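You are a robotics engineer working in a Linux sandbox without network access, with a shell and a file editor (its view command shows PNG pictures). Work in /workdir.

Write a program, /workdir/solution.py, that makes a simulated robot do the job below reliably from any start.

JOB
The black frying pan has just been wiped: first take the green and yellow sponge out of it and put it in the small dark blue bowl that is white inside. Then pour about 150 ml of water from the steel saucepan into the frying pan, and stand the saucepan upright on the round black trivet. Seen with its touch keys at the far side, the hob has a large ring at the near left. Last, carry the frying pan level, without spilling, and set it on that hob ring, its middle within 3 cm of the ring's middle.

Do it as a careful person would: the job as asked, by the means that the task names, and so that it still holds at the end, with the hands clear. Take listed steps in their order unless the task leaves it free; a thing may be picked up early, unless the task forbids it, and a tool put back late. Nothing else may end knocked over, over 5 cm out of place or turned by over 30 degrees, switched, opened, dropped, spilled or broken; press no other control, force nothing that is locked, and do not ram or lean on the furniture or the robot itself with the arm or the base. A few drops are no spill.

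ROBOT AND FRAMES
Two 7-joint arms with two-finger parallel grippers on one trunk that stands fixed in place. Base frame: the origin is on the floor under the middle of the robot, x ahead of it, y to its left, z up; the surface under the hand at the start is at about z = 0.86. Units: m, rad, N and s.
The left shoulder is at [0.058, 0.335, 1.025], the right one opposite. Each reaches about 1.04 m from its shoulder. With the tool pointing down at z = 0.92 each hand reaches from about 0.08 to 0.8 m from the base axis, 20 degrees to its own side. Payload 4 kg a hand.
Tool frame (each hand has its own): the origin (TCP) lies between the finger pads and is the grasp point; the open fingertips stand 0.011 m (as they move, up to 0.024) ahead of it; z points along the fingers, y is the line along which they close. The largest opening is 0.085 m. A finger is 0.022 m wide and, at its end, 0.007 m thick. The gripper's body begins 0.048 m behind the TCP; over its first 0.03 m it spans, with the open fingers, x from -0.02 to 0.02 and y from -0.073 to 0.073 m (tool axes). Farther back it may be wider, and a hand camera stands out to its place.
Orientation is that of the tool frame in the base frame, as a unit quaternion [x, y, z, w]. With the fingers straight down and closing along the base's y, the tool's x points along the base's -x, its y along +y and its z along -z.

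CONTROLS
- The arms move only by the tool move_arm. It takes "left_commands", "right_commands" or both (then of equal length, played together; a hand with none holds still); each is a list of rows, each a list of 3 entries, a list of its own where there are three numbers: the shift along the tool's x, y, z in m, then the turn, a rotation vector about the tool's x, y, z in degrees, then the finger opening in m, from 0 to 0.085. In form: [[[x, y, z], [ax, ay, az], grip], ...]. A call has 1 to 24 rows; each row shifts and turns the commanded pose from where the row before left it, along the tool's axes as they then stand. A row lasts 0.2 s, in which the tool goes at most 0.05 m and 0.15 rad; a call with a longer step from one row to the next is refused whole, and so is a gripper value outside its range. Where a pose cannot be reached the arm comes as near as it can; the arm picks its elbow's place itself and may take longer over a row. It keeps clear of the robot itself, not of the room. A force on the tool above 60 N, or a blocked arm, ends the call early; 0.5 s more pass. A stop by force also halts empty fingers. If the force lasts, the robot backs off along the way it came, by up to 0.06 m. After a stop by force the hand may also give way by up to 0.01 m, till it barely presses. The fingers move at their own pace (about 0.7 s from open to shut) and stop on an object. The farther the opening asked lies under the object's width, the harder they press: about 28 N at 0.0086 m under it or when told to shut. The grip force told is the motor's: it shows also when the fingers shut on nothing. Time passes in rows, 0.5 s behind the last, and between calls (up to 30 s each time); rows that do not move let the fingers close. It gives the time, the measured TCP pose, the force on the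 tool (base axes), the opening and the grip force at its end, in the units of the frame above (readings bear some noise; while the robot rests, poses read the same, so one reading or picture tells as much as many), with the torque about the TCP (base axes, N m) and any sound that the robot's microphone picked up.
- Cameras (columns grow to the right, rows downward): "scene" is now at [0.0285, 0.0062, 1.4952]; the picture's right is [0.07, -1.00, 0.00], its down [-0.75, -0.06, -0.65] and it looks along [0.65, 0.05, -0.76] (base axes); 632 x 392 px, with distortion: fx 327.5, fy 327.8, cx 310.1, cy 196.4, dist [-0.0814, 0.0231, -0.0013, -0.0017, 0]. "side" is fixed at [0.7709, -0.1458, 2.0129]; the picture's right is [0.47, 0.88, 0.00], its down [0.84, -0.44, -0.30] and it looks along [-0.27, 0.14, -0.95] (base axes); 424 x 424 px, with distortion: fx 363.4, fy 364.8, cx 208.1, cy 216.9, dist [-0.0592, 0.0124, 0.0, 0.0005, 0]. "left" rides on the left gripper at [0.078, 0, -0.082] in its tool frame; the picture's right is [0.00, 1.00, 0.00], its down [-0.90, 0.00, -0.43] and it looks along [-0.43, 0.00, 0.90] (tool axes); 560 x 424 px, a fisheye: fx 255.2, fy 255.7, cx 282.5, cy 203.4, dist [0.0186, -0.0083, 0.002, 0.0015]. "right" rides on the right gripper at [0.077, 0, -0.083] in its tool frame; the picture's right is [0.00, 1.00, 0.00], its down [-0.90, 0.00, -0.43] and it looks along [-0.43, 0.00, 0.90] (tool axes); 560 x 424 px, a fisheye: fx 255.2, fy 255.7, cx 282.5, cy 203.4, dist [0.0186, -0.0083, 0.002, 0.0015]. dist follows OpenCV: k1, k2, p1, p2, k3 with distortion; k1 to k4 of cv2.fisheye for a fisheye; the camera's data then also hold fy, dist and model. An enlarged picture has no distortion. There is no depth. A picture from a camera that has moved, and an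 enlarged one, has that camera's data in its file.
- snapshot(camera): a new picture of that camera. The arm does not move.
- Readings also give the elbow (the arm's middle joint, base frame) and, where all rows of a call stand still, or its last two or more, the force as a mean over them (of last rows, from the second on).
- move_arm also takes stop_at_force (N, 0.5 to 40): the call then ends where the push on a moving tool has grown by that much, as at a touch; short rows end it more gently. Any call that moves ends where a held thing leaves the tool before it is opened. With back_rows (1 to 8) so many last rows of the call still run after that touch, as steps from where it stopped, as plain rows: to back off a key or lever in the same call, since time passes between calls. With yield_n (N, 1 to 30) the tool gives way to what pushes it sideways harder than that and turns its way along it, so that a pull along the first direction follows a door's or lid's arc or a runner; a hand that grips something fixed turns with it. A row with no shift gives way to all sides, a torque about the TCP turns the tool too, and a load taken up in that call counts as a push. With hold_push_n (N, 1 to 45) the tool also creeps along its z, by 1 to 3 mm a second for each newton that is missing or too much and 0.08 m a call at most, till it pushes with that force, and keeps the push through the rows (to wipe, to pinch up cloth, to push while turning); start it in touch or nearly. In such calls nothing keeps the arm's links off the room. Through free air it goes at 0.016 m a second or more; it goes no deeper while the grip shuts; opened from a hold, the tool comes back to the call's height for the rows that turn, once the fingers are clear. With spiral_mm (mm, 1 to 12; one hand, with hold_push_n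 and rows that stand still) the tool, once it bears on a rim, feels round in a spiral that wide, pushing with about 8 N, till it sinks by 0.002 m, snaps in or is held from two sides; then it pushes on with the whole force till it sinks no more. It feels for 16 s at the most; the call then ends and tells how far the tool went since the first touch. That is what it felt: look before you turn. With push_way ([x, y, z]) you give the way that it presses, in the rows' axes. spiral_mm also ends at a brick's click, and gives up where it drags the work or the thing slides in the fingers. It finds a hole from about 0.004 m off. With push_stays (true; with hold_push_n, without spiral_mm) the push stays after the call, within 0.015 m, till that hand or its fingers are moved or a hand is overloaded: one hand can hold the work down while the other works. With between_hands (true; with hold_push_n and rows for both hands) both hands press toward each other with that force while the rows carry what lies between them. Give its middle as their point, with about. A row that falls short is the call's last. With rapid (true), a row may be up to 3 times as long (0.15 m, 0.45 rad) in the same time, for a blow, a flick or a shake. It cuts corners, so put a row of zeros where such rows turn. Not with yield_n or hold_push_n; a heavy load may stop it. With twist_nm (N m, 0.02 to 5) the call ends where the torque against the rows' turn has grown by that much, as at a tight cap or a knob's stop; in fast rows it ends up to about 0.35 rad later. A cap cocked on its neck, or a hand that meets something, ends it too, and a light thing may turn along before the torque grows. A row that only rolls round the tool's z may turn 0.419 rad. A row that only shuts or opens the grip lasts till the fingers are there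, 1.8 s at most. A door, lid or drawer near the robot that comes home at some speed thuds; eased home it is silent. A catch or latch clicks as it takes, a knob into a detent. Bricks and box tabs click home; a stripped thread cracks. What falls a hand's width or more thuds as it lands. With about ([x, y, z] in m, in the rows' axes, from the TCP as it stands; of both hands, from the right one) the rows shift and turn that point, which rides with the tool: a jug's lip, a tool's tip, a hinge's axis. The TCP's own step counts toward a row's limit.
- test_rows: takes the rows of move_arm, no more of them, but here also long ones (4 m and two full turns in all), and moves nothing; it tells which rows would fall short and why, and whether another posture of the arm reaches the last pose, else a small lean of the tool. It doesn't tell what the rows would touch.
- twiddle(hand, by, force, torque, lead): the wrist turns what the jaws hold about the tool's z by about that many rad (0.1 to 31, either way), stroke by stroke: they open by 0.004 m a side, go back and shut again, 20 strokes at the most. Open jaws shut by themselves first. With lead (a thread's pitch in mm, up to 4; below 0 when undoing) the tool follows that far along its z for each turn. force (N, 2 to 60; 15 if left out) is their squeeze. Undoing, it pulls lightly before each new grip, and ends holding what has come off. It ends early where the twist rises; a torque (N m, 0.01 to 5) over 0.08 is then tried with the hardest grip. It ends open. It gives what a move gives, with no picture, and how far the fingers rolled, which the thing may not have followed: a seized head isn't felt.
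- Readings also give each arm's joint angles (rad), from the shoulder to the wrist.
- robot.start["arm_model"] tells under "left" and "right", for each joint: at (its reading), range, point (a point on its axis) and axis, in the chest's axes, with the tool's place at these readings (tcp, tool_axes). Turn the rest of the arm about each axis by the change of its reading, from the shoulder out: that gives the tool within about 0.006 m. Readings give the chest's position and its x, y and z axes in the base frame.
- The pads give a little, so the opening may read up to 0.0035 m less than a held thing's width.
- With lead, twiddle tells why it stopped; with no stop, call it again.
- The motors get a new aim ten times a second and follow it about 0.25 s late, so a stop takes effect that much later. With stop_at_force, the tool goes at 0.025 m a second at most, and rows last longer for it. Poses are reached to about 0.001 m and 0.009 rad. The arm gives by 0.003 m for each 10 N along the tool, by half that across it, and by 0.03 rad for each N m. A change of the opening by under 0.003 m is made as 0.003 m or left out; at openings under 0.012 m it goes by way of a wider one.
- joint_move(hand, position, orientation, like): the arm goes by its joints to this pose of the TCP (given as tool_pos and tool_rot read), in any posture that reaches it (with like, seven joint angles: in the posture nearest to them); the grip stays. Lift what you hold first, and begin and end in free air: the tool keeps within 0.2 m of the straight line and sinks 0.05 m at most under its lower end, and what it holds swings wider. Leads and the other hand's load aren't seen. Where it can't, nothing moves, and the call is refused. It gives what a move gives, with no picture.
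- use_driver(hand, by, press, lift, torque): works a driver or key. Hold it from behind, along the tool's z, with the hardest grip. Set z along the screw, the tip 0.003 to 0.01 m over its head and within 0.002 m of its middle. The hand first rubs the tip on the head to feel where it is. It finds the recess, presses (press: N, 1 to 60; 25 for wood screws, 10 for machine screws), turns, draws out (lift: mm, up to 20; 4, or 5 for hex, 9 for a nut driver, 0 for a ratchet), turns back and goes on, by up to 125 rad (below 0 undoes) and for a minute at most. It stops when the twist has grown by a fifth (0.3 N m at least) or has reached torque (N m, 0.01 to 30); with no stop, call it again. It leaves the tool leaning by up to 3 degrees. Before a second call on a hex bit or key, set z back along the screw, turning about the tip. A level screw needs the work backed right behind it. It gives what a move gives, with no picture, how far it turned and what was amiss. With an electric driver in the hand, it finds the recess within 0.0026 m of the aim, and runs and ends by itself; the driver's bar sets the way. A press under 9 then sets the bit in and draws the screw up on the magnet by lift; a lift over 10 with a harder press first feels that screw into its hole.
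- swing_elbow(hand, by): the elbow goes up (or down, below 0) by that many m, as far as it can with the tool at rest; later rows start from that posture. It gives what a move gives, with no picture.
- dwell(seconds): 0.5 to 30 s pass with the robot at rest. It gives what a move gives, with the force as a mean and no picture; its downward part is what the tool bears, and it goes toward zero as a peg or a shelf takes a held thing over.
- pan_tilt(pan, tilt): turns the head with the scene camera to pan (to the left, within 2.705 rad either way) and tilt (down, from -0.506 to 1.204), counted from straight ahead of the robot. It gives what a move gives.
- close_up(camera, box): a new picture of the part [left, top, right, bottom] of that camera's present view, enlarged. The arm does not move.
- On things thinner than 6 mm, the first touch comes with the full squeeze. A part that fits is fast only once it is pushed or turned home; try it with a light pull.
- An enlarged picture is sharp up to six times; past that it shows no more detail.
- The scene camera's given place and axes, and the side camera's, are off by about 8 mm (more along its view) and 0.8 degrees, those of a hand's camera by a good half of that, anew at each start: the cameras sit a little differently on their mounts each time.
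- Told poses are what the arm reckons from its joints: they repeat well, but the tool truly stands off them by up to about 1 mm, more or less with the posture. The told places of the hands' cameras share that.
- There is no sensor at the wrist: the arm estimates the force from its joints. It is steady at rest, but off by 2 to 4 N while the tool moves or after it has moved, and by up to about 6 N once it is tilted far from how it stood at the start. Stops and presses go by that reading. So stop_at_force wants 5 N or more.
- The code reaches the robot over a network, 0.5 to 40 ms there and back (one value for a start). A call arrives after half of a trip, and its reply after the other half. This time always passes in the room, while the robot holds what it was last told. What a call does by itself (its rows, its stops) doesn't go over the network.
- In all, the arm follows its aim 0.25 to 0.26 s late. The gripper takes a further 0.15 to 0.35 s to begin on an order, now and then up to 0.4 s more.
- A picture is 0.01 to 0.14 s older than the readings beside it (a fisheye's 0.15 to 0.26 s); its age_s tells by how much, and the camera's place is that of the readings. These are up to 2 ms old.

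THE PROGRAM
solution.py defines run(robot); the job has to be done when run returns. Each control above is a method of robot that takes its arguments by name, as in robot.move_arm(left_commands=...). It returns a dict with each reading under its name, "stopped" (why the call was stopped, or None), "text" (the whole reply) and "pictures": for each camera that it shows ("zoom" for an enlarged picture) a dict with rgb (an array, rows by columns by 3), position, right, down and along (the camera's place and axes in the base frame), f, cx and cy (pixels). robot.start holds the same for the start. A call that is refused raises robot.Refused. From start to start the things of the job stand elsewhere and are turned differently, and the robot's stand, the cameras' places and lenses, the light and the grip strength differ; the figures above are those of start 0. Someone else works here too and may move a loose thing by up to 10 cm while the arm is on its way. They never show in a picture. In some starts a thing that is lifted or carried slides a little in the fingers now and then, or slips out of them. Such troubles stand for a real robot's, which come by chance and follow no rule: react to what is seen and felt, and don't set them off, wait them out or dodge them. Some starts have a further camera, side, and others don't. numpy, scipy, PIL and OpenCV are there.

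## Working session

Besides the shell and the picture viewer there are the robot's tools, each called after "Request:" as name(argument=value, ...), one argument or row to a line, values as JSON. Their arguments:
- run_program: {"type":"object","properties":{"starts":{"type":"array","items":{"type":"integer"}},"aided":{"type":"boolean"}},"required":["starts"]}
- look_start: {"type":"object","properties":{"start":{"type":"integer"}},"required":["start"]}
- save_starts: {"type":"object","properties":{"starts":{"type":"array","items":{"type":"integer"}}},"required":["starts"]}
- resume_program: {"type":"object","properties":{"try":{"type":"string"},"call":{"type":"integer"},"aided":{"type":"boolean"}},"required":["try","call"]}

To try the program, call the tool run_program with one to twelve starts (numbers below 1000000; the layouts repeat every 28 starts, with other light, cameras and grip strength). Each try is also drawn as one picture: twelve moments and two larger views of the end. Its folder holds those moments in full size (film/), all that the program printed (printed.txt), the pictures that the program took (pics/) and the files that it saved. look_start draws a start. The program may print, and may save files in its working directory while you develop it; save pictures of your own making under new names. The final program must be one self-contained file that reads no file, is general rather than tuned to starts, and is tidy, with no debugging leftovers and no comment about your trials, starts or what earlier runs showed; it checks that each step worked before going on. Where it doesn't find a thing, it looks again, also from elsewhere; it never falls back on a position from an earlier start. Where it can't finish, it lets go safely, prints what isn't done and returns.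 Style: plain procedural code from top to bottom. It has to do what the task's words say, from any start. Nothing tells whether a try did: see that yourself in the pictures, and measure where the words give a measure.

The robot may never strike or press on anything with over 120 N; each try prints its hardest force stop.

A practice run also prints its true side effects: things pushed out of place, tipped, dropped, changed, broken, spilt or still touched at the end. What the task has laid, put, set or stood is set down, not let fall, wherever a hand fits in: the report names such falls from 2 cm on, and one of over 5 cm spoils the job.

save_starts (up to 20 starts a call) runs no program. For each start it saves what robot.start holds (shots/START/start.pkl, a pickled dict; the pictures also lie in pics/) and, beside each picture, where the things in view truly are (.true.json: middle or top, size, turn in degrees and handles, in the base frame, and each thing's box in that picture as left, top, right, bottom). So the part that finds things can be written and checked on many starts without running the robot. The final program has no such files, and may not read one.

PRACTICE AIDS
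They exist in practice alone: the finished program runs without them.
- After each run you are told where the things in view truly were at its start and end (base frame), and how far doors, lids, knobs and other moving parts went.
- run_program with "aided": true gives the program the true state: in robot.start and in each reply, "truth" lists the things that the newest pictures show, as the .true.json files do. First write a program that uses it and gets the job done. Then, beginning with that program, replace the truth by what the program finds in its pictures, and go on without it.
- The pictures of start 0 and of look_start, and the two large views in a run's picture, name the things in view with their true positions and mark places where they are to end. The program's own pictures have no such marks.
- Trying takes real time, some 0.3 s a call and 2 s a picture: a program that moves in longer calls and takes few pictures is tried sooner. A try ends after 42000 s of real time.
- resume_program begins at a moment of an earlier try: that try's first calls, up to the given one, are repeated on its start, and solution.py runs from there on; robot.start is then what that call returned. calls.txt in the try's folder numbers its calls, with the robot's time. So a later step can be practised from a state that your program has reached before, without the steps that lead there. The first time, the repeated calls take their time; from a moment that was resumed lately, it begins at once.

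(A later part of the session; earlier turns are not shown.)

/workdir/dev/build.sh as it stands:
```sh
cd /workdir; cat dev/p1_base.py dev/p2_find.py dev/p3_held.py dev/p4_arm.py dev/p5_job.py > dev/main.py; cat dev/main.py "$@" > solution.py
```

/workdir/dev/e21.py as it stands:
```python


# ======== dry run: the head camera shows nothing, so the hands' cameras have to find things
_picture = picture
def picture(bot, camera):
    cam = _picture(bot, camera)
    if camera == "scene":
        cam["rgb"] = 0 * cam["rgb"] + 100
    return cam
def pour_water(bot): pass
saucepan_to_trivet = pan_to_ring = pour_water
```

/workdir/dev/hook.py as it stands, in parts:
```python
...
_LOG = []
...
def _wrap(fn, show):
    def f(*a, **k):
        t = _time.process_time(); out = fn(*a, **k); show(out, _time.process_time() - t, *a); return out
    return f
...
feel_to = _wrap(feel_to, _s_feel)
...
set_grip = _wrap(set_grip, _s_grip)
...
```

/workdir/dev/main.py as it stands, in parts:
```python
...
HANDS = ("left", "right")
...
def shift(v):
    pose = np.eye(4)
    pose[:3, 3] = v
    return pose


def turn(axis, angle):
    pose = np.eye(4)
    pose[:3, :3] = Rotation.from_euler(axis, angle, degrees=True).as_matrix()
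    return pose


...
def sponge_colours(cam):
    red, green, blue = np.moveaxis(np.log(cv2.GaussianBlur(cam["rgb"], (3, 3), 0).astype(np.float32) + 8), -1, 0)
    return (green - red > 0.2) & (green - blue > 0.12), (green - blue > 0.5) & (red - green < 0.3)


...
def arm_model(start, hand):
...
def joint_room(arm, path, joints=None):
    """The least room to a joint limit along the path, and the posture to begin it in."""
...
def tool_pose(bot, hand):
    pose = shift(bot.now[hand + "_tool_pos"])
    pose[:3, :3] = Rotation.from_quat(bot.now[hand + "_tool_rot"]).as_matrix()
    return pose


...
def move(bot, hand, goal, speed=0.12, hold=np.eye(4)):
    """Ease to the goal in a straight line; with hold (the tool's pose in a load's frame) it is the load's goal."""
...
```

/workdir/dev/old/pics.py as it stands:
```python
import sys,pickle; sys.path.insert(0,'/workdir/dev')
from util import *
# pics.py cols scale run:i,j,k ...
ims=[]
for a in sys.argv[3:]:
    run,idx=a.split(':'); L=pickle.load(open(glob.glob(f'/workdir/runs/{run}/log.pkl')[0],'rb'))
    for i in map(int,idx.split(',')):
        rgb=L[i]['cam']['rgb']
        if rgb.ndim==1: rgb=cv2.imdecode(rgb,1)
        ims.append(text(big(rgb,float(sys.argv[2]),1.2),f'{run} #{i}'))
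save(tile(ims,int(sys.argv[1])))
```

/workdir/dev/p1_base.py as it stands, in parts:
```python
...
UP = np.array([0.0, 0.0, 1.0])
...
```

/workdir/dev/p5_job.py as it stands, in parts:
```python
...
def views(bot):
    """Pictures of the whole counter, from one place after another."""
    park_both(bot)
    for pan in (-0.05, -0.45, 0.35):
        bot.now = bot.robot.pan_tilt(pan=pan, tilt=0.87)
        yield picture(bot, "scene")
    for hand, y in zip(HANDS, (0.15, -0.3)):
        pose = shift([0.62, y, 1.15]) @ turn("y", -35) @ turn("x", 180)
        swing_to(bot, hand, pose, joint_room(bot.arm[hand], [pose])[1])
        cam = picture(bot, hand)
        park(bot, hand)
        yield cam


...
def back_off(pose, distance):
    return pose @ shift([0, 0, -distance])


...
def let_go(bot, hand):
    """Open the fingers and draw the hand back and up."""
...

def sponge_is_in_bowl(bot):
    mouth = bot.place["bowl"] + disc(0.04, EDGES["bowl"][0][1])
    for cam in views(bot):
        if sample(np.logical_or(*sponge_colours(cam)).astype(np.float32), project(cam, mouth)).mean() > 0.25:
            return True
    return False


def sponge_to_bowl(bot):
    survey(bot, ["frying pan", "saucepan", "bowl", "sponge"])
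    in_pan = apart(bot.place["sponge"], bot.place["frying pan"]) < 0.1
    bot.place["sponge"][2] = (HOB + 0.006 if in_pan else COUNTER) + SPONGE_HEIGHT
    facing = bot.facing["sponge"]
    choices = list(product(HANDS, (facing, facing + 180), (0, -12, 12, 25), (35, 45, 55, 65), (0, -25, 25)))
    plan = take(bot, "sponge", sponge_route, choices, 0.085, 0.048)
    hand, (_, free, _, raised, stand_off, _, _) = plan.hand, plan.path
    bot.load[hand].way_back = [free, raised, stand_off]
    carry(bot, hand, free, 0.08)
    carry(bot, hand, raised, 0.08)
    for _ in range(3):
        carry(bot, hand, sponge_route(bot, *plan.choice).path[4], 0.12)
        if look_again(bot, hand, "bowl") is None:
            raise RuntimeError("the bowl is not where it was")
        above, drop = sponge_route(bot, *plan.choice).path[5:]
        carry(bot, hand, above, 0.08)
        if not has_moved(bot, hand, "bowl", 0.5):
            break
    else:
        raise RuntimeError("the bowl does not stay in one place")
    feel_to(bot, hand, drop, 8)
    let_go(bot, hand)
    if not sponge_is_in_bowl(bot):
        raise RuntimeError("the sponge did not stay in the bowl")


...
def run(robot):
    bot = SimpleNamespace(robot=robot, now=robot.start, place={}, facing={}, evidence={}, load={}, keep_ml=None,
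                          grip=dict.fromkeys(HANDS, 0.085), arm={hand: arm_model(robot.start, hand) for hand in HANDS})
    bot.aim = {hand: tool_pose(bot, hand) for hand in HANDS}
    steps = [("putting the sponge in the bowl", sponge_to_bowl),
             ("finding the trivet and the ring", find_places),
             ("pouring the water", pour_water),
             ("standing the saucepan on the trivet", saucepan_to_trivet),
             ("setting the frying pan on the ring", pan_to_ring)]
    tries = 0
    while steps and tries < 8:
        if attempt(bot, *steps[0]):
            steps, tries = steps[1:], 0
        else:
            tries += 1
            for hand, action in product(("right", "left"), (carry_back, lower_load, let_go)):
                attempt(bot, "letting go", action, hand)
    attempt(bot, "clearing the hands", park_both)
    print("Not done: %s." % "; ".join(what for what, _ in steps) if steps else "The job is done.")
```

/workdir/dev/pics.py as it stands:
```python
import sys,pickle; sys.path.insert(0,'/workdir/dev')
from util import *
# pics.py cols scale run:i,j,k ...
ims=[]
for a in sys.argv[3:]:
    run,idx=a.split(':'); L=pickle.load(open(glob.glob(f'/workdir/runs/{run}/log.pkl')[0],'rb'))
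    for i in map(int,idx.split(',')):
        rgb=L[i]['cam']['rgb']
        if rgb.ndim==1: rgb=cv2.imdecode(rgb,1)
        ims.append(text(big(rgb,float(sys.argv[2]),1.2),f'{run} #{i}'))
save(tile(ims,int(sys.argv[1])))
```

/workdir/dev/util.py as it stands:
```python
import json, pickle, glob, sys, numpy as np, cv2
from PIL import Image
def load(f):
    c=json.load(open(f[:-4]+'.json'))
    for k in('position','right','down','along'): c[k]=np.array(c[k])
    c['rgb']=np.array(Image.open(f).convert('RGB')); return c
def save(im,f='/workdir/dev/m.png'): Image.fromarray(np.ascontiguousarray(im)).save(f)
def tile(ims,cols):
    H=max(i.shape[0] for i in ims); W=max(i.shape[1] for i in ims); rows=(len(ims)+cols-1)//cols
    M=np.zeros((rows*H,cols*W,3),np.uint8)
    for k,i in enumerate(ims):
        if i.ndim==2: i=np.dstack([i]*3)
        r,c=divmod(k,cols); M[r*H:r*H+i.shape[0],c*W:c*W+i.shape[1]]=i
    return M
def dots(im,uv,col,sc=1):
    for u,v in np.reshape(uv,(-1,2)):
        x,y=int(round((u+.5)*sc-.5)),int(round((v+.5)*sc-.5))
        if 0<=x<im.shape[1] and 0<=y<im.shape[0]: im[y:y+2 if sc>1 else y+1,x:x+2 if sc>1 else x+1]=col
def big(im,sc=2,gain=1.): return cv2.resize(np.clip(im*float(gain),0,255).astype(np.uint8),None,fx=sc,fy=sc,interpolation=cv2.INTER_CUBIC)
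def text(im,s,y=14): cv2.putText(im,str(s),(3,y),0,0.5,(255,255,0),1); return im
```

```bash
cd /workdir && grep -v scene runs/036_start143/log.txt | head -10 | cut -c1-150; grep -v scene runs/036_start147/log.txt | grep -E "ring|trivet" | cut -c1-150 | head -12; python3 dev/pics.py 2 1 036_start143:3,4 036_start147:3,4
```

```text
  #3 left frying pan [('0.47', [6, 0]), ('0.23', [34, 303])] 
  #3 left saucepan [('0.47', [9, -3]), ('0.29', [-168, 375])] 
     handle 184.0 -173.0
  #3 left bowl [('0.88', [3, 2]), ('0.29', [-307, 36])] 
  #3 left sponge None
  #4 right frying pan [('0.41', [-1, -6]), ('0.26', [215, -352])] 
  #4 right sponge (array([ 6., -8.]), 90)
While putting the sponge in the bowl: cannot find the frying pan.
  #8 left frying pan [('0.47', [6, 1]), ('0.23', [35, 301])] 
  #8 left saucepan [('0.48', [8, 2]), ('0.29', [-168, 376])] 
  #15 left ring [('0.02', [204, -285]), ('0.01', [212, -17])] 
  #15 left trivet [('0.28', [13, 10]), ('0.22', [607, -97])] 
  #16 right ring [('0.62', [8, -12]), ('0.03', [203, -309])] 
  #16 right trivet [('0.09', [13, 314]), ('0.06', [609, -82])] 
While finding the trivet and the ring: cannot find the trivet.
  #20 left ring [('0.02', [204, -285]), ('0.01', [211, -17])] 
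  #20 left trivet [('0.32', [13, 6]), ('0.22', [608, -99])] 
  #21 right ring [('0.27', [5, -13]), ('0.02', [203, -307])] 
  #21 right trivet [('0.09', [11, 313]), ('0.07', [608, -81])] 
While finding the trivet and the ring: cannot find the ring or the trivet.
Not done: finding the trivet and the ring; pouring the water; standing the saucepan on the trivet; setting the frying pan on the ring.
```

View /workdir/dev/m.png

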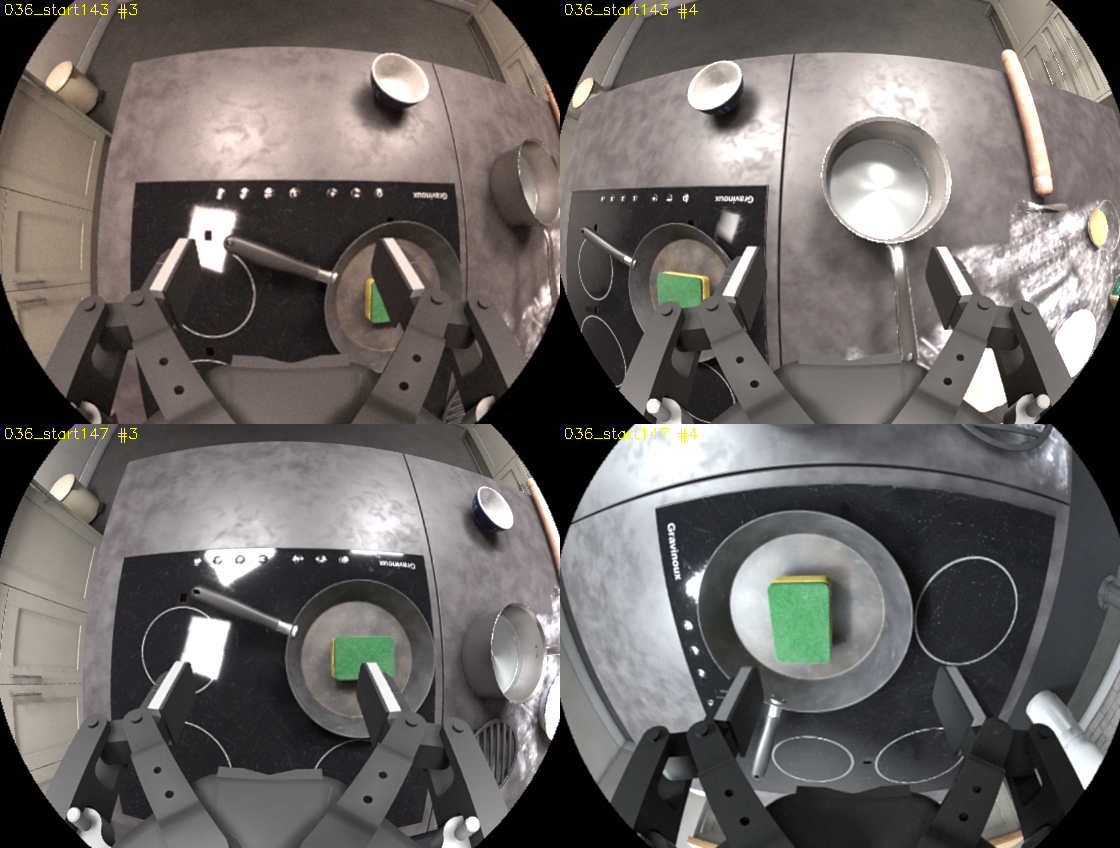

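```bash
cd /workdir && python3 - <<'E'
p='dev/p5_job.py'; s=open(p).read()
s=s.replace('''    for hand, y in zip(HANDS, (0.15, -0.3)):
        pose = shift([0.62, y, 1.15]) @ turn("y", -35) @ turn("x", 180)
''','''    for hand, x, y in (("right", 0.66, -0.25), ("left", 0.48, 0.05), ("right", 0.28, -0.3), ("left", 0.3, 0.3)):
        pose = shift([x, y, 1.15]) @ turn("y", -25) @ turn("x", 180)
''')
open(p,'w').write(s)
E
sh dev/build.sh dev/hook.py dev/e21.py && sed -i 's/while steps and tries < 8/while steps and tries < 2/' solution.py && python3 - <<'E'
import sys,glob,pickle,numpy as np
sys.path.insert(0,'/workdir/dev')
from main import *
R=[]
for f in sorted(glob.glob('/workdir/shots/*/start.pkl')):
    st=pickle.load(open(f,'rb'))
    R.append([joint_room(arm_model(st,hand),[shift([x, y, 1.15]) @ turn("y", -25) @ turn("x", 180)])[0] for hand, x, y in (("right", 0.66, -0.25), ("left", 0.48, 0.05), ("right", 0.28, -0.3), ("left", 0.3, 0.3))])
print(np.min(R,0))
E
```

```text
[0.84572035 0.79852812 0.56405596 0.58040399]
```

Request:
run_program(
  starts=[143,147,149],
  aided=true,
)

```text
start 143: the program ran to its end; ended at 153 s after 61 calls; force stops 0; side effects: sponge was dropped, not set down; sponge was let fall 8 cm into its place; picture: runs/037_start143/film.png
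truly, at the start (base frame, m): sponge middle [0.546, -0.026, 0.886]; navy flowered bowl middle [0.918, -0.06, 0.89], turned -78.0 degrees; saucepan middle [0.646, -0.369, 0.909], turned -173.0 degrees; frying pan middle [0.571, 0.045, 0.903], turned 70.0 degrees; trivet top [0.266, -0.255, 0.878], turned -86.0 degrees; hob back right ring top [0.348, 0.27, 0.866], turned 90.0 degrees; trivet middle [0.266, -0.255, 0.869], turned -86.0 degrees
truly, at the end (base frame, m): sponge middle [0.928, -0.059, 0.914]; navy flowered bowl middle [0.918, -0.06, 0.89], turned -78.0 degrees; saucepan middle [0.646, -0.369, 0.909], turned -173.0 degrees; frying pan middle [0.571, 0.045, 0.903], turned 70.0 degrees; trivet top [0.266, -0.255, 0.878], turned -86.0 degrees; hob back right ring top [0.348, 0.27, 0.866], turned 90.0 degrees; meat pie middle [0.397, -0.792, 0.881], turned 90.0 degrees; pastry brush middle [0.23, -0.717, 0.869], turned 90.0 degrees; meat pie middle [0.398, -0.572, 0.881], turned 90.0 degrees; flour bag middle [0.477, -1.021, 0.946], turned 134.0 degrees; glass bowl middle [0.65, -0.9, 0.887], turned 90.0 degrees
truly, parts that move: hob power key slides from 0 (shut) to 2 (open) mm: -0 at the start, -0 to -0 on the way, -0 at the end; hob minus key slides from 0 (shut) to 2 (open) mm: -0 at the start, -0 to -0 on the way, -0 at the end; hob plus key slides from 0 (shut) to 2 (open) mm: -0 at the start, -0 to -0 on the way, -0 at the end; hob one zone key slides from 0 (shut) to 2 (open) mm: -0 at the start, -0 to -0 on the way, -0 at the end; hob two zone key slides from 0 (shut) to 2 (open) mm: -0 at the start, -0 to -0 on the way, -0 at the end; hob three zone key slides from 0 (shut) to 2 (open) mm: -0 at the start, -0 to -0 on the way, -0 at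 the end; hob four zone key slides from 0 (shut) to 2 (open) mm: -0 at the start, -0 to -0 on the way, -0 at the end
The job is done.

start 147: the program ran to its end; ended at 137 s after 55 calls; force stops 0; side effects: none; picture: runs/037_start147/film.png
truly, at the start (base frame, m): sponge middle [0.646, 0.024, 0.886]; navy flowered bowl middle [0.963, -0.33, 0.89], turned 71.0 degrees; saucepan middle [0.64, -0.353, 0.909], turned -90.0 degrees; frying pan middle [0.671, 0.095, 0.903], turned 70.0 degrees; trivet top [0.423, -0.274, 0.878], turned 8.0 degrees; hob back right ring top [0.448, 0.32, 0.866], turned 90.0 degrees; trivet middle [0.423, -0.274, 0.869], turned 8.0 degrees
truly, at the end (base frame, m): sponge middle [0.974, -0.331, 0.914]; navy flowered bowl middle [0.963, -0.33, 0.89], turned 71.0 degrees; saucepan middle [0.64, -0.353, 0.909], turned -90.0 degrees; frying pan middle [0.671, 0.095, 0.903], turned 70.0 degrees; trivet top [0.423, -0.274, 0.878], turned 8.0 degrees; hob back right ring top [0.448, 0.32, 0.866], turned 90.0 degrees; pastry brush middle [0.33, -0.667, 0.869], turned 90.0 degrees; meat pie middle [0.497, -0.742, 0.881], turned 90.0 degrees; meat pie middle [0.498, -0.522, 0.881], turned 90.0 degrees; flour bag middle [0.577, -0.971, 0.946], turned 134.0 degrees
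truly, parts that move: hob power key slides from 0 (shut) to 2 (open) mm: -0 at the start, -0 to -0 on the way, -0 at the end; hob minus key slides from 0 (shut) to 2 (open) mm: -0 at the start, -0 to -0 on the way, -0 at the end; hob plus key slides from 0 (shut) to 2 (open) mm: -0 at the start, -0 to -0 on the way, -0 at the end; hob one zone key slides from 0 (shut) to 2 (open) mm: -0 at the start, -0 to -0 on the way, -0 at the end; hob two zone key slides from 0 (shut) to 2 (open) mm: -0 at the start, -0 to -0 on the way, -0 at the end; hob three zone key slides from 0 (shut) to 2 (open) mm: -0 at the start, -0 to -0 on the way, -0 at the end; hob four zone key slides from 0 (shut) to 2 (open) mm: -0 at the start, -0 to -0 on the way, -0 at the end
The job is done.

start 149: the program ran to its end; ended at 172 s after 64 calls; force stops 0; side effects: none; picture: runs/037_start149/film.png
truly, at the start (base frame, m): sponge middle [0.596, 0.025, 0.886]; navy flowered bowl middle [0.915, -0.185, 0.89], turned -113.0 degrees; saucepan middle [0.59, -0.353, 0.909], turned -90.0 degrees; frying pan middle [0.621, 0.095, 0.903], turned 70.0 degrees; trivet top [0.317, -0.241, 0.878], turned 167.0 degrees; hob back right ring top [0.398, 0.32, 0.866], turned 90.0 degrees; trivet middle [0.317, -0.241, 0.869], turned 167.0 degrees; meat pie middle [0.448, -0.522, 0.881], turned 90.0 degrees
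truly, at the end (base frame, m): sponge middle [0.927, -0.183, 0.914]; navy flowered bowl middle [0.915, -0.185, 0.89], turned -113.0 degrees; saucepan middle [0.59, -0.353, 0.909], turned -90.0 degrees; frying pan middle [0.621, 0.095, 0.903], turned 70.0 degrees; trivet top [0.317, -0.241, 0.878], turned 167.0 degrees; hob back right ring top [0.398, 0.32, 0.866], turned 90.0 degrees; meat pie middle [0.447, -0.742, 0.881], turned 90.0 degrees; pastry brush middle [0.28, -0.667, 0.869], turned 90.0 degrees; meat pie middle [0.448, -0.522, 0.881], turned 90.0 degrees; flour bag middle [0.527, -0.971, 0.946], turned 134.0 degrees
truly, parts that move: hob minus key slides from 0 (shut) to 2 (open) mm: -0 at the start, -0 to -0 on the way, -0 at the end; hob power key slides from 0 (shut) to 2 (open) mm: -0 at the start, -0 to -0 on the way, -0 at the end; hob plus key slides from 0 (shut) to 2 (open) mm: -0 at the start, -0 to -0 on the way, -0 at the end; hob one zone key slides from 0 (shut) to 2 (open) mm: -0 at the start, -0 to -0 on the way, -0 at the end; hob two zone key slides from 0 (shut) to 2 (open) mm: -0 at the start, -0 to -0 on the way, -0 at the end; hob three zone key slides from 0 (shut) to 2 (open) mm: -0 at the start, -0 to -0 on the way, -0 at the end; hob four zone key slides from 0 (shut) to 2 (open) mm: -0 at the start, -0 to -0 on the way, -0 at the end
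The job is done.
```

```bash
cd /workdir && grep -v scene runs/037_start143/log.txt | head -30 | cut -c1-190; echo; head -42 runs/037_start143/calls.txt | tail -30 | tr '\n' ';'; echo; head -22 runs/035_start143/log.txt | cut -c1-190; python3 - <<'E'
import pickle
for r in ('037_start143','035_start143'):
  L=pickle.load(open('runs/%s/log.pkl'%r,'rb'))
  for i,e in enumerate(L[:12]):
    t=[t for t in e['truth'] or [] if t['name']=='sponge']
    if e['camera']!='scene': print(r,i,e['camera'],e['now']['time_s'],e['now'][e['camera']+'_tool_pos'],e['now'][e['camera']+'_width'],e['now'][e['camera']+'_grasp_force'],t and (t[0]['centre'],t[0].get('tilt'),t[0].get('foot_top_z')))
E
```

```text
  #3 right frying pan [('0.46', [1, -3]), ('0.32', [-19, 241])] 
  #3 right saucepan [('0.62', [-4, 1]), ('0.39', [-165, 285])] 
     handle 200.0 -173.0
  #3 right bowl [('0.91', [-6, -9]), ('0.44', [-515, -468])] 
  #3 right sponge (array([4., 4.]), 90)
  #4 left frying pan [('0.81', [5, 0]), ('0.26', [-3, 286])] 
     handle 70.0 70.0
  plan sponge_route (('right', 90.0, 12, 65, 0), 0.37, [0.5, 0.6, -0.0, 1.0, -0.2, 1.4, 1.1]) 0.3s
  #5 right sponge (array([ 0., -1.]), 90)
  plan sponge_route (('right', 90.0, 12, 65, 0), 0.37, [0.5, 0.6, -0.0, 1.0, -0.2, 1.4, 1.1]) 0.0s
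  #6 right sponge (array([1., 3.]), 90)
  feel t 59.9 real 72 False left 1.3 mm [[0.7, -0.9, -1.4]] 
  grip 0.048 0.05 6.4 [0.44, 0.705, -0.07, 1.36, -0.162, 0.986, 1.164] [0.2, -1.2, 1.7]
  #7 right bowl [('0.82', [-3, -7]), ('0.20', [-36, -44])] 
  #8 right bowl [('0.39', [27, -2]), ('0.35', [81, 14])] 
  feel t 76.7 real 163 False left 1.5 mm [[1.1, -1.5, -2.1]] 
  grip 0.085 0.0852 0.1 [0.244, 1.035, -0.11, 1.101, -0.304, -0.134, 0.393] [1.1, -1.6, -2.2]
  #16 right ring [('0.40', [3, -13]), ('0.01', [171, -58])] 
  #16 right trivet [('0.13', [308, 510]), ('0.11', [101, 502])] 
  #17 left ring [('0.56', [7, 4]), ('0.03', [-11, -314])] 
  #17 left trivet [('0.11', [98, 513]), ('0.09', [400, -59])] 
  #18 right trivet [('0.55', [0, -1]), ('0.11', [295, 501])] 
  #19 right trivet [('0.56', [-4, -2]), ('0.18', [121, -6])] 
  #20 left ring [('0.97', [2, -1]), ('0.23', [-36, 57])] 
The job is done.

13 43.8 s snapshot;14 48.8 s joint_move;15 55.0 s joint_move;16 55.0 s snapshot;17 57.1 s move_arm;18 57.1 s snapshot;19 59.9 s move_arm;20 61.6 s move_arm;21 63.3 s move_arm;22 65.2 s move_arm;23 68.9 s move_arm;24 68.9 s snapshot;25 72.6 s move_arm;26 72.6 s snapshot;27 76.7 s move_arm;28 78.6 s move_arm;29 80.8 s move_arm;30 82.5 s move_arm;31 87.4 s joint_move;32 88.7 s pan_tilt;33 88.7 s snapshot;34 90.0 s pan_tilt;35 90.0 s snapshot;36 91.5 s pan_tilt;37 91.6 s snapshot;38 95.1 s joint_move;39 95.1 s snapshot;40 98.8 s joint_move;41 100.0 s pan_tilt;42 100.0 s snapshot;
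  #0 scene frying pan [('0.76', [1, -2]), ('0.43', [28, -41])] 
     handle 71.0 70.0
  #0 scene saucepan [('0.89', [-239, 335]), ('0.75', [-1, -1])] 
     handle 185.0 -173.0
  #0 scene bowl [('0.90', [-4, -3]), ('0.52', [-372, 40])] 
  #0 scene sponge (array([-5., -1.]), 90)
  plan sponge_route (('right', 90.0, 12, 65, 0), 0.37, [0.5, 0.6, -0.0, 1.0, -0.2, 1.4, 1.1]) 0.3s
  #1 right sponge (array([ 0., -1.]), 90)
  plan sponge_route (('right', 90.0, 12, 65, 0), 0.37, [0.5, 0.6, -0.0, 1.0, -0.2, 1.4, 1.1]) 0.0s
  #2 right sponge (array([1., 1.]), 90)
  feel t 29.4 real 36 False left 0.4 mm [[-0.3, 0.8, -1.3]] 
  grip 0.048 0.05 6.6 [0.438, 0.703, -0.073, 1.363, -0.164, 0.981, 1.164] [-0.1, 0.6, 2.3]
  #3 right bowl [('0.73', [-2, -5]), ('0.19', [2, -65])] 
  #4 right bowl [('0.38', [27, -1]), ('0.36', [79, 15])] 
  feel t 46.3 real 128 False left 1.1 mm [[0.6, -1.4, -1.1]] 
  grip 0.085 0.0852 0.0 [0.244, 1.04, -0.117, 1.093, -0.316, -0.129, 0.401] [0.6, -1.5, -1.2]
  #6 scene ring [('0.87', [3, 3]), ('0.04', [193, -296])] 
  #6 scene trivet [('0.60', [-13, 9]), ('0.22', [387, -72])] 
  #7 right trivet [('0.56', [-4, -2]), ('0.18', [121, -6])] 
  #8 left ring [('0.97', [4, -2]), ('0.22', [-36, 58])] 
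  #9 scene frying pan [('0.76', [1, -2]), ('0.36', [33, 282])] 
     handle 71.0 70.0
037_start143 3 right 31.2 [0.6596, -0.2495, 1.1497] 0.0852 0.1 ([0.546, -0.026, 0.886], None, None)
037_start143 4 left 43.8 [0.4796, 0.0494, 1.1502] 0.0852 0.1 ([0.546, -0.026, 0.886], None, None)
037_start143 5 right 55.0 [0.5497, -0.0067, 1.0597] 0.0852 0.0 ([0.546, -0.026, 0.886], None, None)
037_start143 6 right 57.1 [0.5456, -0.022, 0.9369] 0.0852 0.1 ([0.546, -0.026, 0.886], None, None)
037_start143 7 right 68.9 [0.7688, -0.1141, 1.0405] 0.0496 5.6 ([0.761, -0.115, 1.026], None, None)
037_start143 8 right 72.6 [0.9174, -0.066, 1.0142] 0.0496 5.6 ([0.919, -0.064, 0.998], None, None)
035_start143 1 right 24.5 [0.5409, -0.0112, 1.0597] 0.0852 0.1 ([0.546, -0.026, 0.886], None, None)
035_start143 2 right 26.6 [0.5461, -0.0225, 0.9367] 0.0852 0.0 ([0.546, -0.026, 0.886], None, None)
035_start143 3 right 38.4 [0.7714, -0.109, 1.0392] 0.0496 5.3 ([0.763, -0.11, 1.024], None, None)
035_start143 4 right 42.2 [0.9175, -0.0649, 1.0125] 0.0496 4.8 ([0.919, -0.063, 0.996], None, None)
035_start143 7 right 64.8 [0.2529, -0.2454, 1.0601] 0.0852 0.1 ([0.928, -0.056, 0.914], None, None)
035_start143 8 left 68.7 [0.3507, 0.2728, 1.0605] 0.0852 0.1 ([0.928, -0.056, 0.914], None, None)
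035_start143 10 left 82.7 [0.5011, 0.1308, 1.0603] 0.0852 0.0 ([0.928, -0.056, 0.914], None, None)
035_start143 11 left 85.4 [0.5139, 0.1045, 0.9374] 0.0348 0.1 ([0.928, -0.056, 0.914], None, None)
```

```bash
cd /workdir && cat > solution.py <<'E'
import cv2, numpy as np
def run(robot):
    r = robot.snapshot(camera="right"); n = robot.start
    print(n["time_s"], n["right_tool_pos"], n["right_width"], n["right_grasp_force"], [t for t in r["truth"] if t["name"] == "sponge"])
    cv2.imwrite("a.png", r["pictures"]["right"]["rgb"][..., ::-1])
    cv2.imwrite("b.png", robot.close_up(camera="scene", box=[260, 30, 380, 150])["pictures"]["zoom"]["rgb"][..., ::-1])
E
ls runs/037_start143/film
```

```text
00_0s.png
01_16s.png
02_25s.png
03_44s.png
04_62s.png
05_77s.png
06_89s.png
07_92s.png
08_103s.png
09_115s.png
10_142s.png
11_153s.png
```

Request:
resume_program(
  try="037_start143",
  call=28,
  aided=true,
)

```text
start 143: the program ran to its end; ended at 79 s after 2 calls; force stops 0; side effects: sponge is still touched; picture: runs/038_start143/film.png
truly, at the start (base frame, m): sponge middle [0.546, -0.026, 0.886]; navy flowered bowl middle [0.918, -0.06, 0.89], turned -78.0 degrees; saucepan middle [0.646, -0.369, 0.909], turned -173.0 degrees; frying pan middle [0.571, 0.045, 0.903], turned 70.0 degrees; trivet top [0.266, -0.255, 0.878], turned -86.0 degrees; hob back right ring top [0.348, 0.27, 0.866], turned 90.0 degrees; trivet middle [0.266, -0.255, 0.869], turned -86.0 degrees
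truly, at the end (base frame, m): sponge middle [0.924, -0.055, 0.917]; navy flowered bowl middle [0.918, -0.06, 0.89], turned -78.0 degrees; saucepan middle [0.646, -0.369, 0.909], turned -173.0 degrees; frying pan middle [0.571, 0.045, 0.903], turned 70.0 degrees; trivet top [0.266, -0.255, 0.878], turned -86.0 degrees; hob back right ring top [0.348, 0.27, 0.866], turned 90.0 degrees
78.6 [0.9274, -0.0642, 0.9437] 0.0852 0.0 [{'name': 'sponge', 'centre': [0.924, -0.055, 0.917], 'corners': [[0.878, -0.039, 0.89], [0.896, -0.096, 0.892], [0.97, -0.071, 0.943], [0.953, -0.014, 0.941]], 'top_z': 0.962}]
```

Request:
resume_program(
  try="037_start143",
  call=27,
  aided=true,
)

```text
start 143: the program ran to its end; ended at 77 s after 2 calls; force stops 0; side effects: sponge is still touched; picture: runs/039_start143/film.png
truly, at the start (base frame, m): sponge middle [0.546, -0.026, 0.886]; navy flowered bowl middle [0.918, -0.06, 0.89], turned -78.0 degrees; saucepan middle [0.646, -0.369, 0.909], turned -173.0 degrees; frying pan middle [0.571, 0.045, 0.903], turned 70.0 degrees; trivet top [0.266, -0.255, 0.878], turned -86.0 degrees; hob back right ring top [0.348, 0.27, 0.866], turned 90.0 degrees; trivet middle [0.266, -0.255, 0.869], turned -86.0 degrees
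truly, at the end (base frame, m): sponge middle [0.929, -0.063, 0.927]; navy flowered bowl middle [0.918, -0.06, 0.89], turned -78.0 degrees; saucepan middle [0.646, -0.369, 0.909], turned -173.0 degrees; frying pan middle [0.571, 0.045, 0.903], turned 70.0 degrees; trivet top [0.266, -0.255, 0.878], turned -86.0 degrees; hob back right ring top [0.348, 0.27, 0.866], turned 90.0 degrees
76.7 [0.9272, -0.064, 0.9435] 0.0496 5.3 [{'name': 'sponge', 'centre': [0.929, -0.063, 0.927], 'corners': [[0.885, -0.044, 0.899], [0.902, -0.102, 0.899], [0.972, -0.081, 0.954], [0.955, -0.024, 0.955]], 'top_z': 0.975}]
```

```bash
cd /workdir && python3 -c "
import cv2,numpy as np
cv2.imwrite('dev/m.png',np.hstack([cv2.imread('runs/039_start143/a.png'),cv2.imread('runs/038_start143/a.png')]))"
```

```text
(no output)
```

View /workdir/dev/m.png

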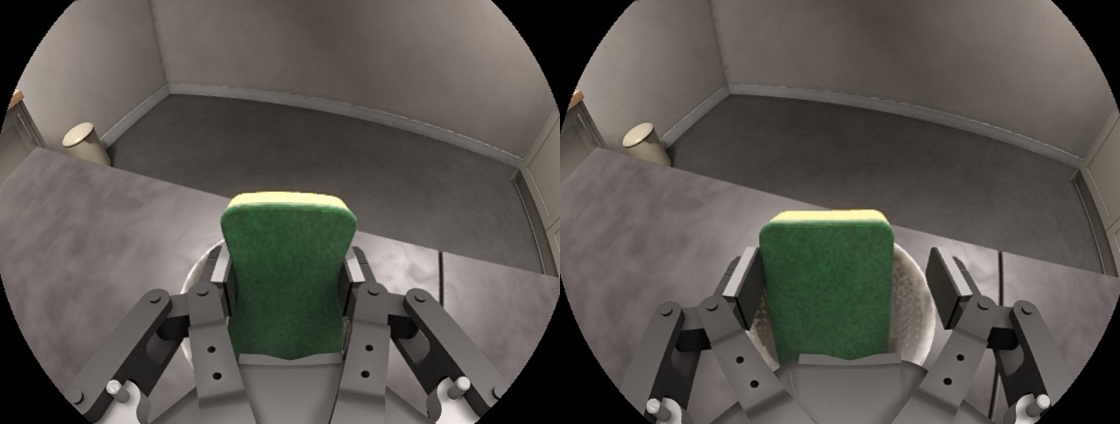

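Request:
resume_program(
  try="037_start143",
  call=29,
  aided=true,
)

```text
start 143: the program ran to its end; ended at 81 s after 2 calls; force stops 0; side effects: sponge is still touched; picture: runs/040_start143/film.png
truly, at the start (base frame, m): sponge middle [0.546, -0.026, 0.886]; navy flowered bowl middle [0.918, -0.06, 0.89], turned -78.0 degrees; saucepan middle [0.646, -0.369, 0.909], turned -173.0 degrees; frying pan middle [0.571, 0.045, 0.903], turned 70.0 degrees; trivet top [0.266, -0.255, 0.878], turned -86.0 degrees; hob back right ring top [0.348, 0.27, 0.866], turned 90.0 degrees; trivet middle [0.266, -0.255, 0.869], turned -86.0 degrees
truly, at the end (base frame, m): sponge middle [0.895, -0.064, 0.942]; navy flowered bowl middle [0.918, -0.06, 0.89], turned -78.0 degrees; saucepan middle [0.646, -0.369, 0.909], turned -173.0 degrees; frying pan middle [0.571, 0.045, 0.903], turned 70.0 degrees; trivet top [0.266, -0.255, 0.878], turned -86.0 degrees; hob back right ring top [0.348, 0.27, 0.866], turned 90.0 degrees; hob power key middle [0.714, -0.008, 0.866], slid to -0.0 (shut 0.0, open 0.002); hob minus key middle [0.714, 0.032, 0.866], slid to -0.0 (shut 0.0, open 0.002); hob plus key middle [0.714, 0.072, 0.866], slid to -0.0 (shut 0.0, open 0.002); hob one zone key middle [0.714, 0.132, 0.866], slid to -0.0 (shut 0.0, open 0.002); hob two zone key middle [0.714, 0.172, 0.866], slid to -0.0 (shut 0.0, open 0.002); hob three zone key middle [0.714, 0.212, 0.866], slid to -0.0 (shut 0.0, open 0.002); hob four zone key middle [0.714, 0.252, 0.866], slid to -0.0 (shut 0.0, open 0.002)
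truly, parts that move: hob power key slides from 0 (shut) to 2 (open) mm: -0 at the start, -0 to -0 on the way, -0 at the end; hob minus key slides from 0 (shut) to 2 (open) mm: -0 at the start, -0 to -0 on the way, -0 at the end; hob plus key slides from 0 (shut) to 2 (open) mm: -0 at the start, -0 to -0 on the way, -0 at the end; hob one zone key slides from 0 (shut) to 2 (open) mm: -0 at the start, -0 to -0 on the way, -0 at the end; hob two zone key slides from 0 (shut) to 2 (open) mm: -0 at the start, -0 to -0 on the way, -0 at the end; hob three zone key slides from 0 (shut) to 2 (open) mm: -0 at the start, -0 to -0 on the way, -0 at the end; hob four zone key slides from 0 (shut) to 2 (open) mm: -0 at the start, -0 to -0 on the way, -0 at the end
80.8 [0.8756, -0.08, 0.9691] 0.0852 0.0 [{'name': 'sponge', 'centre': [0.895, -0.064, 0.942], 'corners': [[0.874, -0.035, 0.977], [0.885, -0.098, 0.975], [0.916, -0.093, 0.91], [0.905, -0.031, 0.908]], 'top_z': 0.989}]
```

Request:
resume_program(
  try="037_start143",
  call=30,
  aided=true,
)

```text
start 143: the program ran to its end; ended at 83 s after 2 calls; force stops 0; side effects: sponge was dropped, not set down; sponge was let fall 8 cm into its place; picture: runs/041_start143/film.png
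truly, at the start (base frame, m): sponge middle [0.546, -0.026, 0.886]; navy flowered bowl middle [0.918, -0.06, 0.89], turned -78.0 degrees; saucepan middle [0.646, -0.369, 0.909], turned -173.0 degrees; frying pan middle [0.571, 0.045, 0.903], turned 70.0 degrees; trivet top [0.266, -0.255, 0.878], turned -86.0 degrees; hob back right ring top [0.348, 0.27, 0.866], turned 90.0 degrees; trivet middle [0.266, -0.255, 0.869], turned -86.0 degrees
truly, at the end (base frame, m): sponge middle [0.928, -0.059, 0.914]; navy flowered bowl middle [0.918, -0.06, 0.89], turned -78.0 degrees; saucepan middle [0.646, -0.369, 0.909], turned -173.0 degrees; frying pan middle [0.571, 0.045, 0.903], turned 70.0 degrees; trivet top [0.266, -0.255, 0.878], turned -86.0 degrees; hob back right ring top [0.348, 0.27, 0.866], turned 90.0 degrees; hob power key middle [0.714, -0.008, 0.866], slid to -0.0 (shut 0.0, open 0.002); hob minus key middle [0.714, 0.032, 0.866], slid to -0.0 (shut 0.0, open 0.002); hob plus key middle [0.714, 0.072, 0.866], slid to -0.0 (shut 0.0, open 0.002); hob one zone key middle [0.714, 0.132, 0.866], slid to -0.0 (shut 0.0, open 0.002); hob two zone key middle [0.714, 0.172, 0.866], slid to -0.0 (shut 0.0, open 0.002); hob three zone key middle [0.714, 0.212, 0.866], slid to -0.0 (shut 0.0, open 0.002); hob four zone key middle [0.714, 0.252, 0.866], slid to -0.0 (shut 0.0, open 0.002)
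truly, parts that move: hob power key slides from 0 (shut) to 2 (open) mm: -0 at the start, -0 to -0 on the way, -0 at the end; hob minus key slides from 0 (shut) to 2 (open) mm: -0 at the start, -0 to -0 on the way, -0 at the end; hob plus key slides from 0 (shut) to 2 (open) mm: -0 at the start, -0 to -0 on the way, -0 at the end; hob one zone key slides from 0 (shut) to 2 (open) mm: -0 at the start, -0 to -0 on the way, -0 at the end; hob two zone key slides from 0 (shut) to 2 (open) mm: -0 at the start, -0 to -0 on the way, -0 at the end; hob three zone key slides from 0 (shut) to 2 (open) mm: -0 at the start, -0 to -0 on the way, -0 at the end; hob four zone key slides from 0 (shut) to 2 (open) mm: -0 at the start, -0 to -0 on the way, -0 at the end
82.5 [0.8751, -0.0789, 1.061] 0.0852 0.0 [{'name': 'sponge', 'centre': [0.928, -0.059, 0.914], 'corners': [[0.884, -0.032, 0.893], [0.888, -0.092, 0.893], [0.971, -0.086, 0.934], [0.967, -0.027, 0.934]], 'top_z': 0.956}]
```

```bash
cd /workdir && for r in 028 029 030; do cat runs/${r}_start147/printed.txt; done
```

```text
Traceback (most recent call last):
  File "solution.py", line 1057, in run
    show("start")
    ~~~~^^^^^^^^^
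  File "solution.py", line 1053, in show
    print(label, r["time_s"], r["right_tool_pos"], r["right_width"], r["right_grasp_force"], [(t["centre"], t.get("top_z")) for t in r["truth"] if t["name"] == "sponge"])
                 ~^^^^^^^^^^
KeyError: 'time_s'
start 51.0 [0.9745, -0.3347, 0.9437] 0.0492 6.0 [([0.97, -0.334, 0.92], 0.968)]
open 52.6 [0.9753, -0.3347, 0.9439] 0.0744 0.0 [([0.976, -0.331, 0.915], 0.959)]
back 53.5 [0.9581, -0.3343, 0.9557] 0.0744 0.1 [([0.974, -0.329, 0.914], 0.957)]
back 54.5 [0.9419, -0.335, 0.9664] 0.0744 0.1 [([0.974, -0.329, 0.914], 0.957)]
back 55.4 [0.9255, -0.3339, 0.9787] 0.0744 0.0 [([0.974, -0.329, 0.914], 0.957)]
54.7 [0.9254, -0.3344, 0.9777] 0.0744 0.2 [([0.947, -0.33, 0.942], 0.991)]
```

```bash
cd /workdir && cat > dev/e22.py <<'E'


def run(robot):
    bot = SimpleNamespace(robot=robot, now=robot.start, load={}, grip=dict.fromkeys(HANDS, 0.085))
    bot.aim = {hand: tool_pose(bot, hand) for hand in HANDS}
    ims = []
    def show(label):
        r = robot.snapshot(camera="right"); cam = r["pictures"]["right"]; ims.append(cam["rgb"][120:, 100:460, ::-1])
        t = [t for t in r["truth"] if t["name"] == "sponge"]
        g = np.nonzero(sponge_colours(cam)[0])
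        print(label, t and (t[0]["centre"], np.round(1000 * np.linalg.solve(tool_pose(bot, "right"), np.r_[t[0]["centre"], 1])[:3])), len(g[0]), np.round(np.median(g, 1)))
    show("start")
    for i in range(3):
        move(bot, "right", bot.aim["right"] @ shift([0, -0.005, 0]), 0.03); show("side")
    move(bot, "right", back_off(bot.aim["right"], 0.06), 0.06); show("back")
    move(bot, "right", shift(0.09 * UP) @ bot.aim["right"]); show("up")
    cv2.imwrite("a.png", np.vstack([np.hstack(ims[:3]), np.hstack(ims[3:])]))
E
sh dev/build.sh dev/e22.py
```

```text
(no output)
```

Request:
resume_program(
  try="037_start143",
  call=28,
  aided=true,
)

```text
start 143: the program ran to its end; ended at 88 s after 11 calls; force stops 0; side effects: none; picture: runs/042_start143/film.png
truly, at the start (base frame, m): sponge middle [0.546, -0.026, 0.886]; navy flowered bowl middle [0.918, -0.06, 0.89], turned -78.0 degrees; saucepan middle [0.646, -0.369, 0.909], turned -173.0 degrees; frying pan middle [0.571, 0.045, 0.903], turned 70.0 degrees; trivet top [0.266, -0.255, 0.878], turned -86.0 degrees; hob back right ring top [0.348, 0.27, 0.866], turned 90.0 degrees; trivet middle [0.266, -0.255, 0.869], turned -86.0 degrees
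truly, at the end (base frame, m): sponge middle [0.928, -0.056, 0.914]; navy flowered bowl middle [0.918, -0.06, 0.89], turned -78.0 degrees; saucepan middle [0.646, -0.369, 0.909], turned -173.0 degrees; frying pan middle [0.571, 0.045, 0.903], turned 70.0 degrees; trivet top [0.266, -0.255, 0.878], turned -86.0 degrees; hob back right ring top [0.348, 0.27, 0.866], turned 90.0 degrees; hob power key middle [0.714, -0.008, 0.866], slid to -0.0 (shut 0.0, open 0.002); hob minus key middle [0.714, 0.032, 0.866], slid to -0.0 (shut 0.0, open 0.002); hob plus key middle [0.714, 0.072, 0.866], slid to -0.0 (shut 0.0, open 0.002); hob one zone key middle [0.714, 0.132, 0.866], slid to -0.0 (shut 0.0, open 0.002); hob two zone key middle [0.714, 0.172, 0.866], slid to -0.0 (shut 0.0, open 0.002); hob three zone key middle [0.714, 0.212, 0.866], slid to -0.0 (shut 0.0, open 0.002); hob four zone key middle [0.714, 0.252, 0.866], slid to -0.0 (shut 0.0, open 0.002)
truly, parts that move: hob power key slides from 0 (shut) to 2 (open) mm: -0 at the start, -0 to -0 on the way, -0 at the end; hob minus key slides from 0 (shut) to 2 (open) mm: -0 at the start, -0 to -0 on the way, -0 at the end; hob plus key slides from 0 (shut) to 2 (open) mm: -0 at the start, -0 to -0 on the way, -0 at the end; hob one zone key slides from 0 (shut) to 2 (open) mm: -0 at the start, -0 to -0 on the way, -0 at the end; hob two zone key slides from 0 (shut) to 2 (open) mm: -0 at the start, -0 to -0 on the way, -0 at the end; hob three zone key slides from 0 (shut) to 2 (open) mm: -0 at the start, -0 to -0 on the way, -0 at the end; hob four zone key slides from 0 (shut) to 2 (open) mm: -0 at the start, -0 to -0 on the way, -0 at the end
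start ([0.924, -0.055, 0.917], array([-24., -10.,  11.])) 16455 [285. 269.]
side ([0.925, -0.051, 0.918], array([-22.,  -8.,  13.])) 17000 [283. 272.]
side ([0.928, -0.056, 0.914], array([-26.,   3.,  15.])) 16515 [283. 292.]
side ([0.928, -0.056, 0.914], array([-25.,   8.,  15.])) 16487 [283. 304.]
back ([0.928, -0.056, 0.914], array([-26.,   7.,  75.])) 10635 [238. 297.]
up ([0.928, -0.056, 0.914], array([-107.,    8.,  114.])) 5065 [283. 293.]
```

```bash
cd /workdir && python3 - <<'E'
p='dev/p5_job.py'; s=open(p).read()
s=s.replace('''def sponge_is_in_bowl(bot):''','''def sponge_offset(bot, hand):
    """Where the sponge lies between the fingers, along the tool's y."""
    cam = picture(bot, hand)
    columns = np.nonzero(np.logical_or(*sponge_colours(cam)))[1]
    if len(columns) < 2000:
        raise RuntimeError("the sponge is not between the fingers")
    return 0.13 * (np.median(columns) - cam["cx"]) / cam["f"]


def release_sponge(bot, hand):
    """Open the fingers; if the sponge clings to one of them, draw that one away from it before leaving."""
    middle = sponge_offset(bot, hand)
    set_grip(bot, hand, bot.load.pop(hand).opening)
    for _ in range(4):
        offset = np.clip(sponge_offset(bot, hand) - middle, -0.01, 0.01)
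        if abs(offset) < 0.005:
            break
        move(bot, hand, bot.aim[hand] @ shift([0, offset, 0]), 0.03)
    let_go(bot, hand)


def sponge_is_in_bowl(bot):''')
s=s.replace('''    feel_to(bot, hand, drop, 8)
    let_go(bot, hand)
''','''    feel_to(bot, hand, drop, 8)
    release_sponge(bot, hand)
''')
open(p,'w').write(s)
E
cat > dev/e23.py <<'E'


# ======== dry run: the sponge alone, with the bowl misjudged sideways
import os, re
_S = int(re.findall(r"start(\d+)", os.getcwd())[-1])
_picture = picture
def picture(bot, camera):
    cam = _picture(bot, camera)
    if camera == "scene" and _S == 143 and len(_LOG) < 4:
        cam["rgb"] = 0 * cam["rgb"] + 100
    return cam
_look = look_again
def look_again(bot, camera, name, with_handle=False):
    out = _look(bot, camera, name, with_handle)
    if name == "bowl" and _S != 143:
        bot.place[name] = bot.place[name] + [0, 0.005 * (-1) ** _S, 0]
    return out
def _s_off(out, dt, bot, hand):
    t = [t for t in _LOG[-1]["truth"] if t["name"] == "sponge"]
    print("offset %.1f" % (1000 * out), t and (t[0]["centre"][2], round(1000 * np.linalg.solve(tool_pose(bot, hand), np.r_[t[0]["centre"], 1])[1])))
sponge_offset = _wrap(sponge_offset, _s_off)
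def find_places(bot): pass
pour_water = saucepan_to_trivet = pan_to_ring = find_places
E
sh dev/build.sh dev/hook.py dev/e23.py
```

```text
(no output)
```

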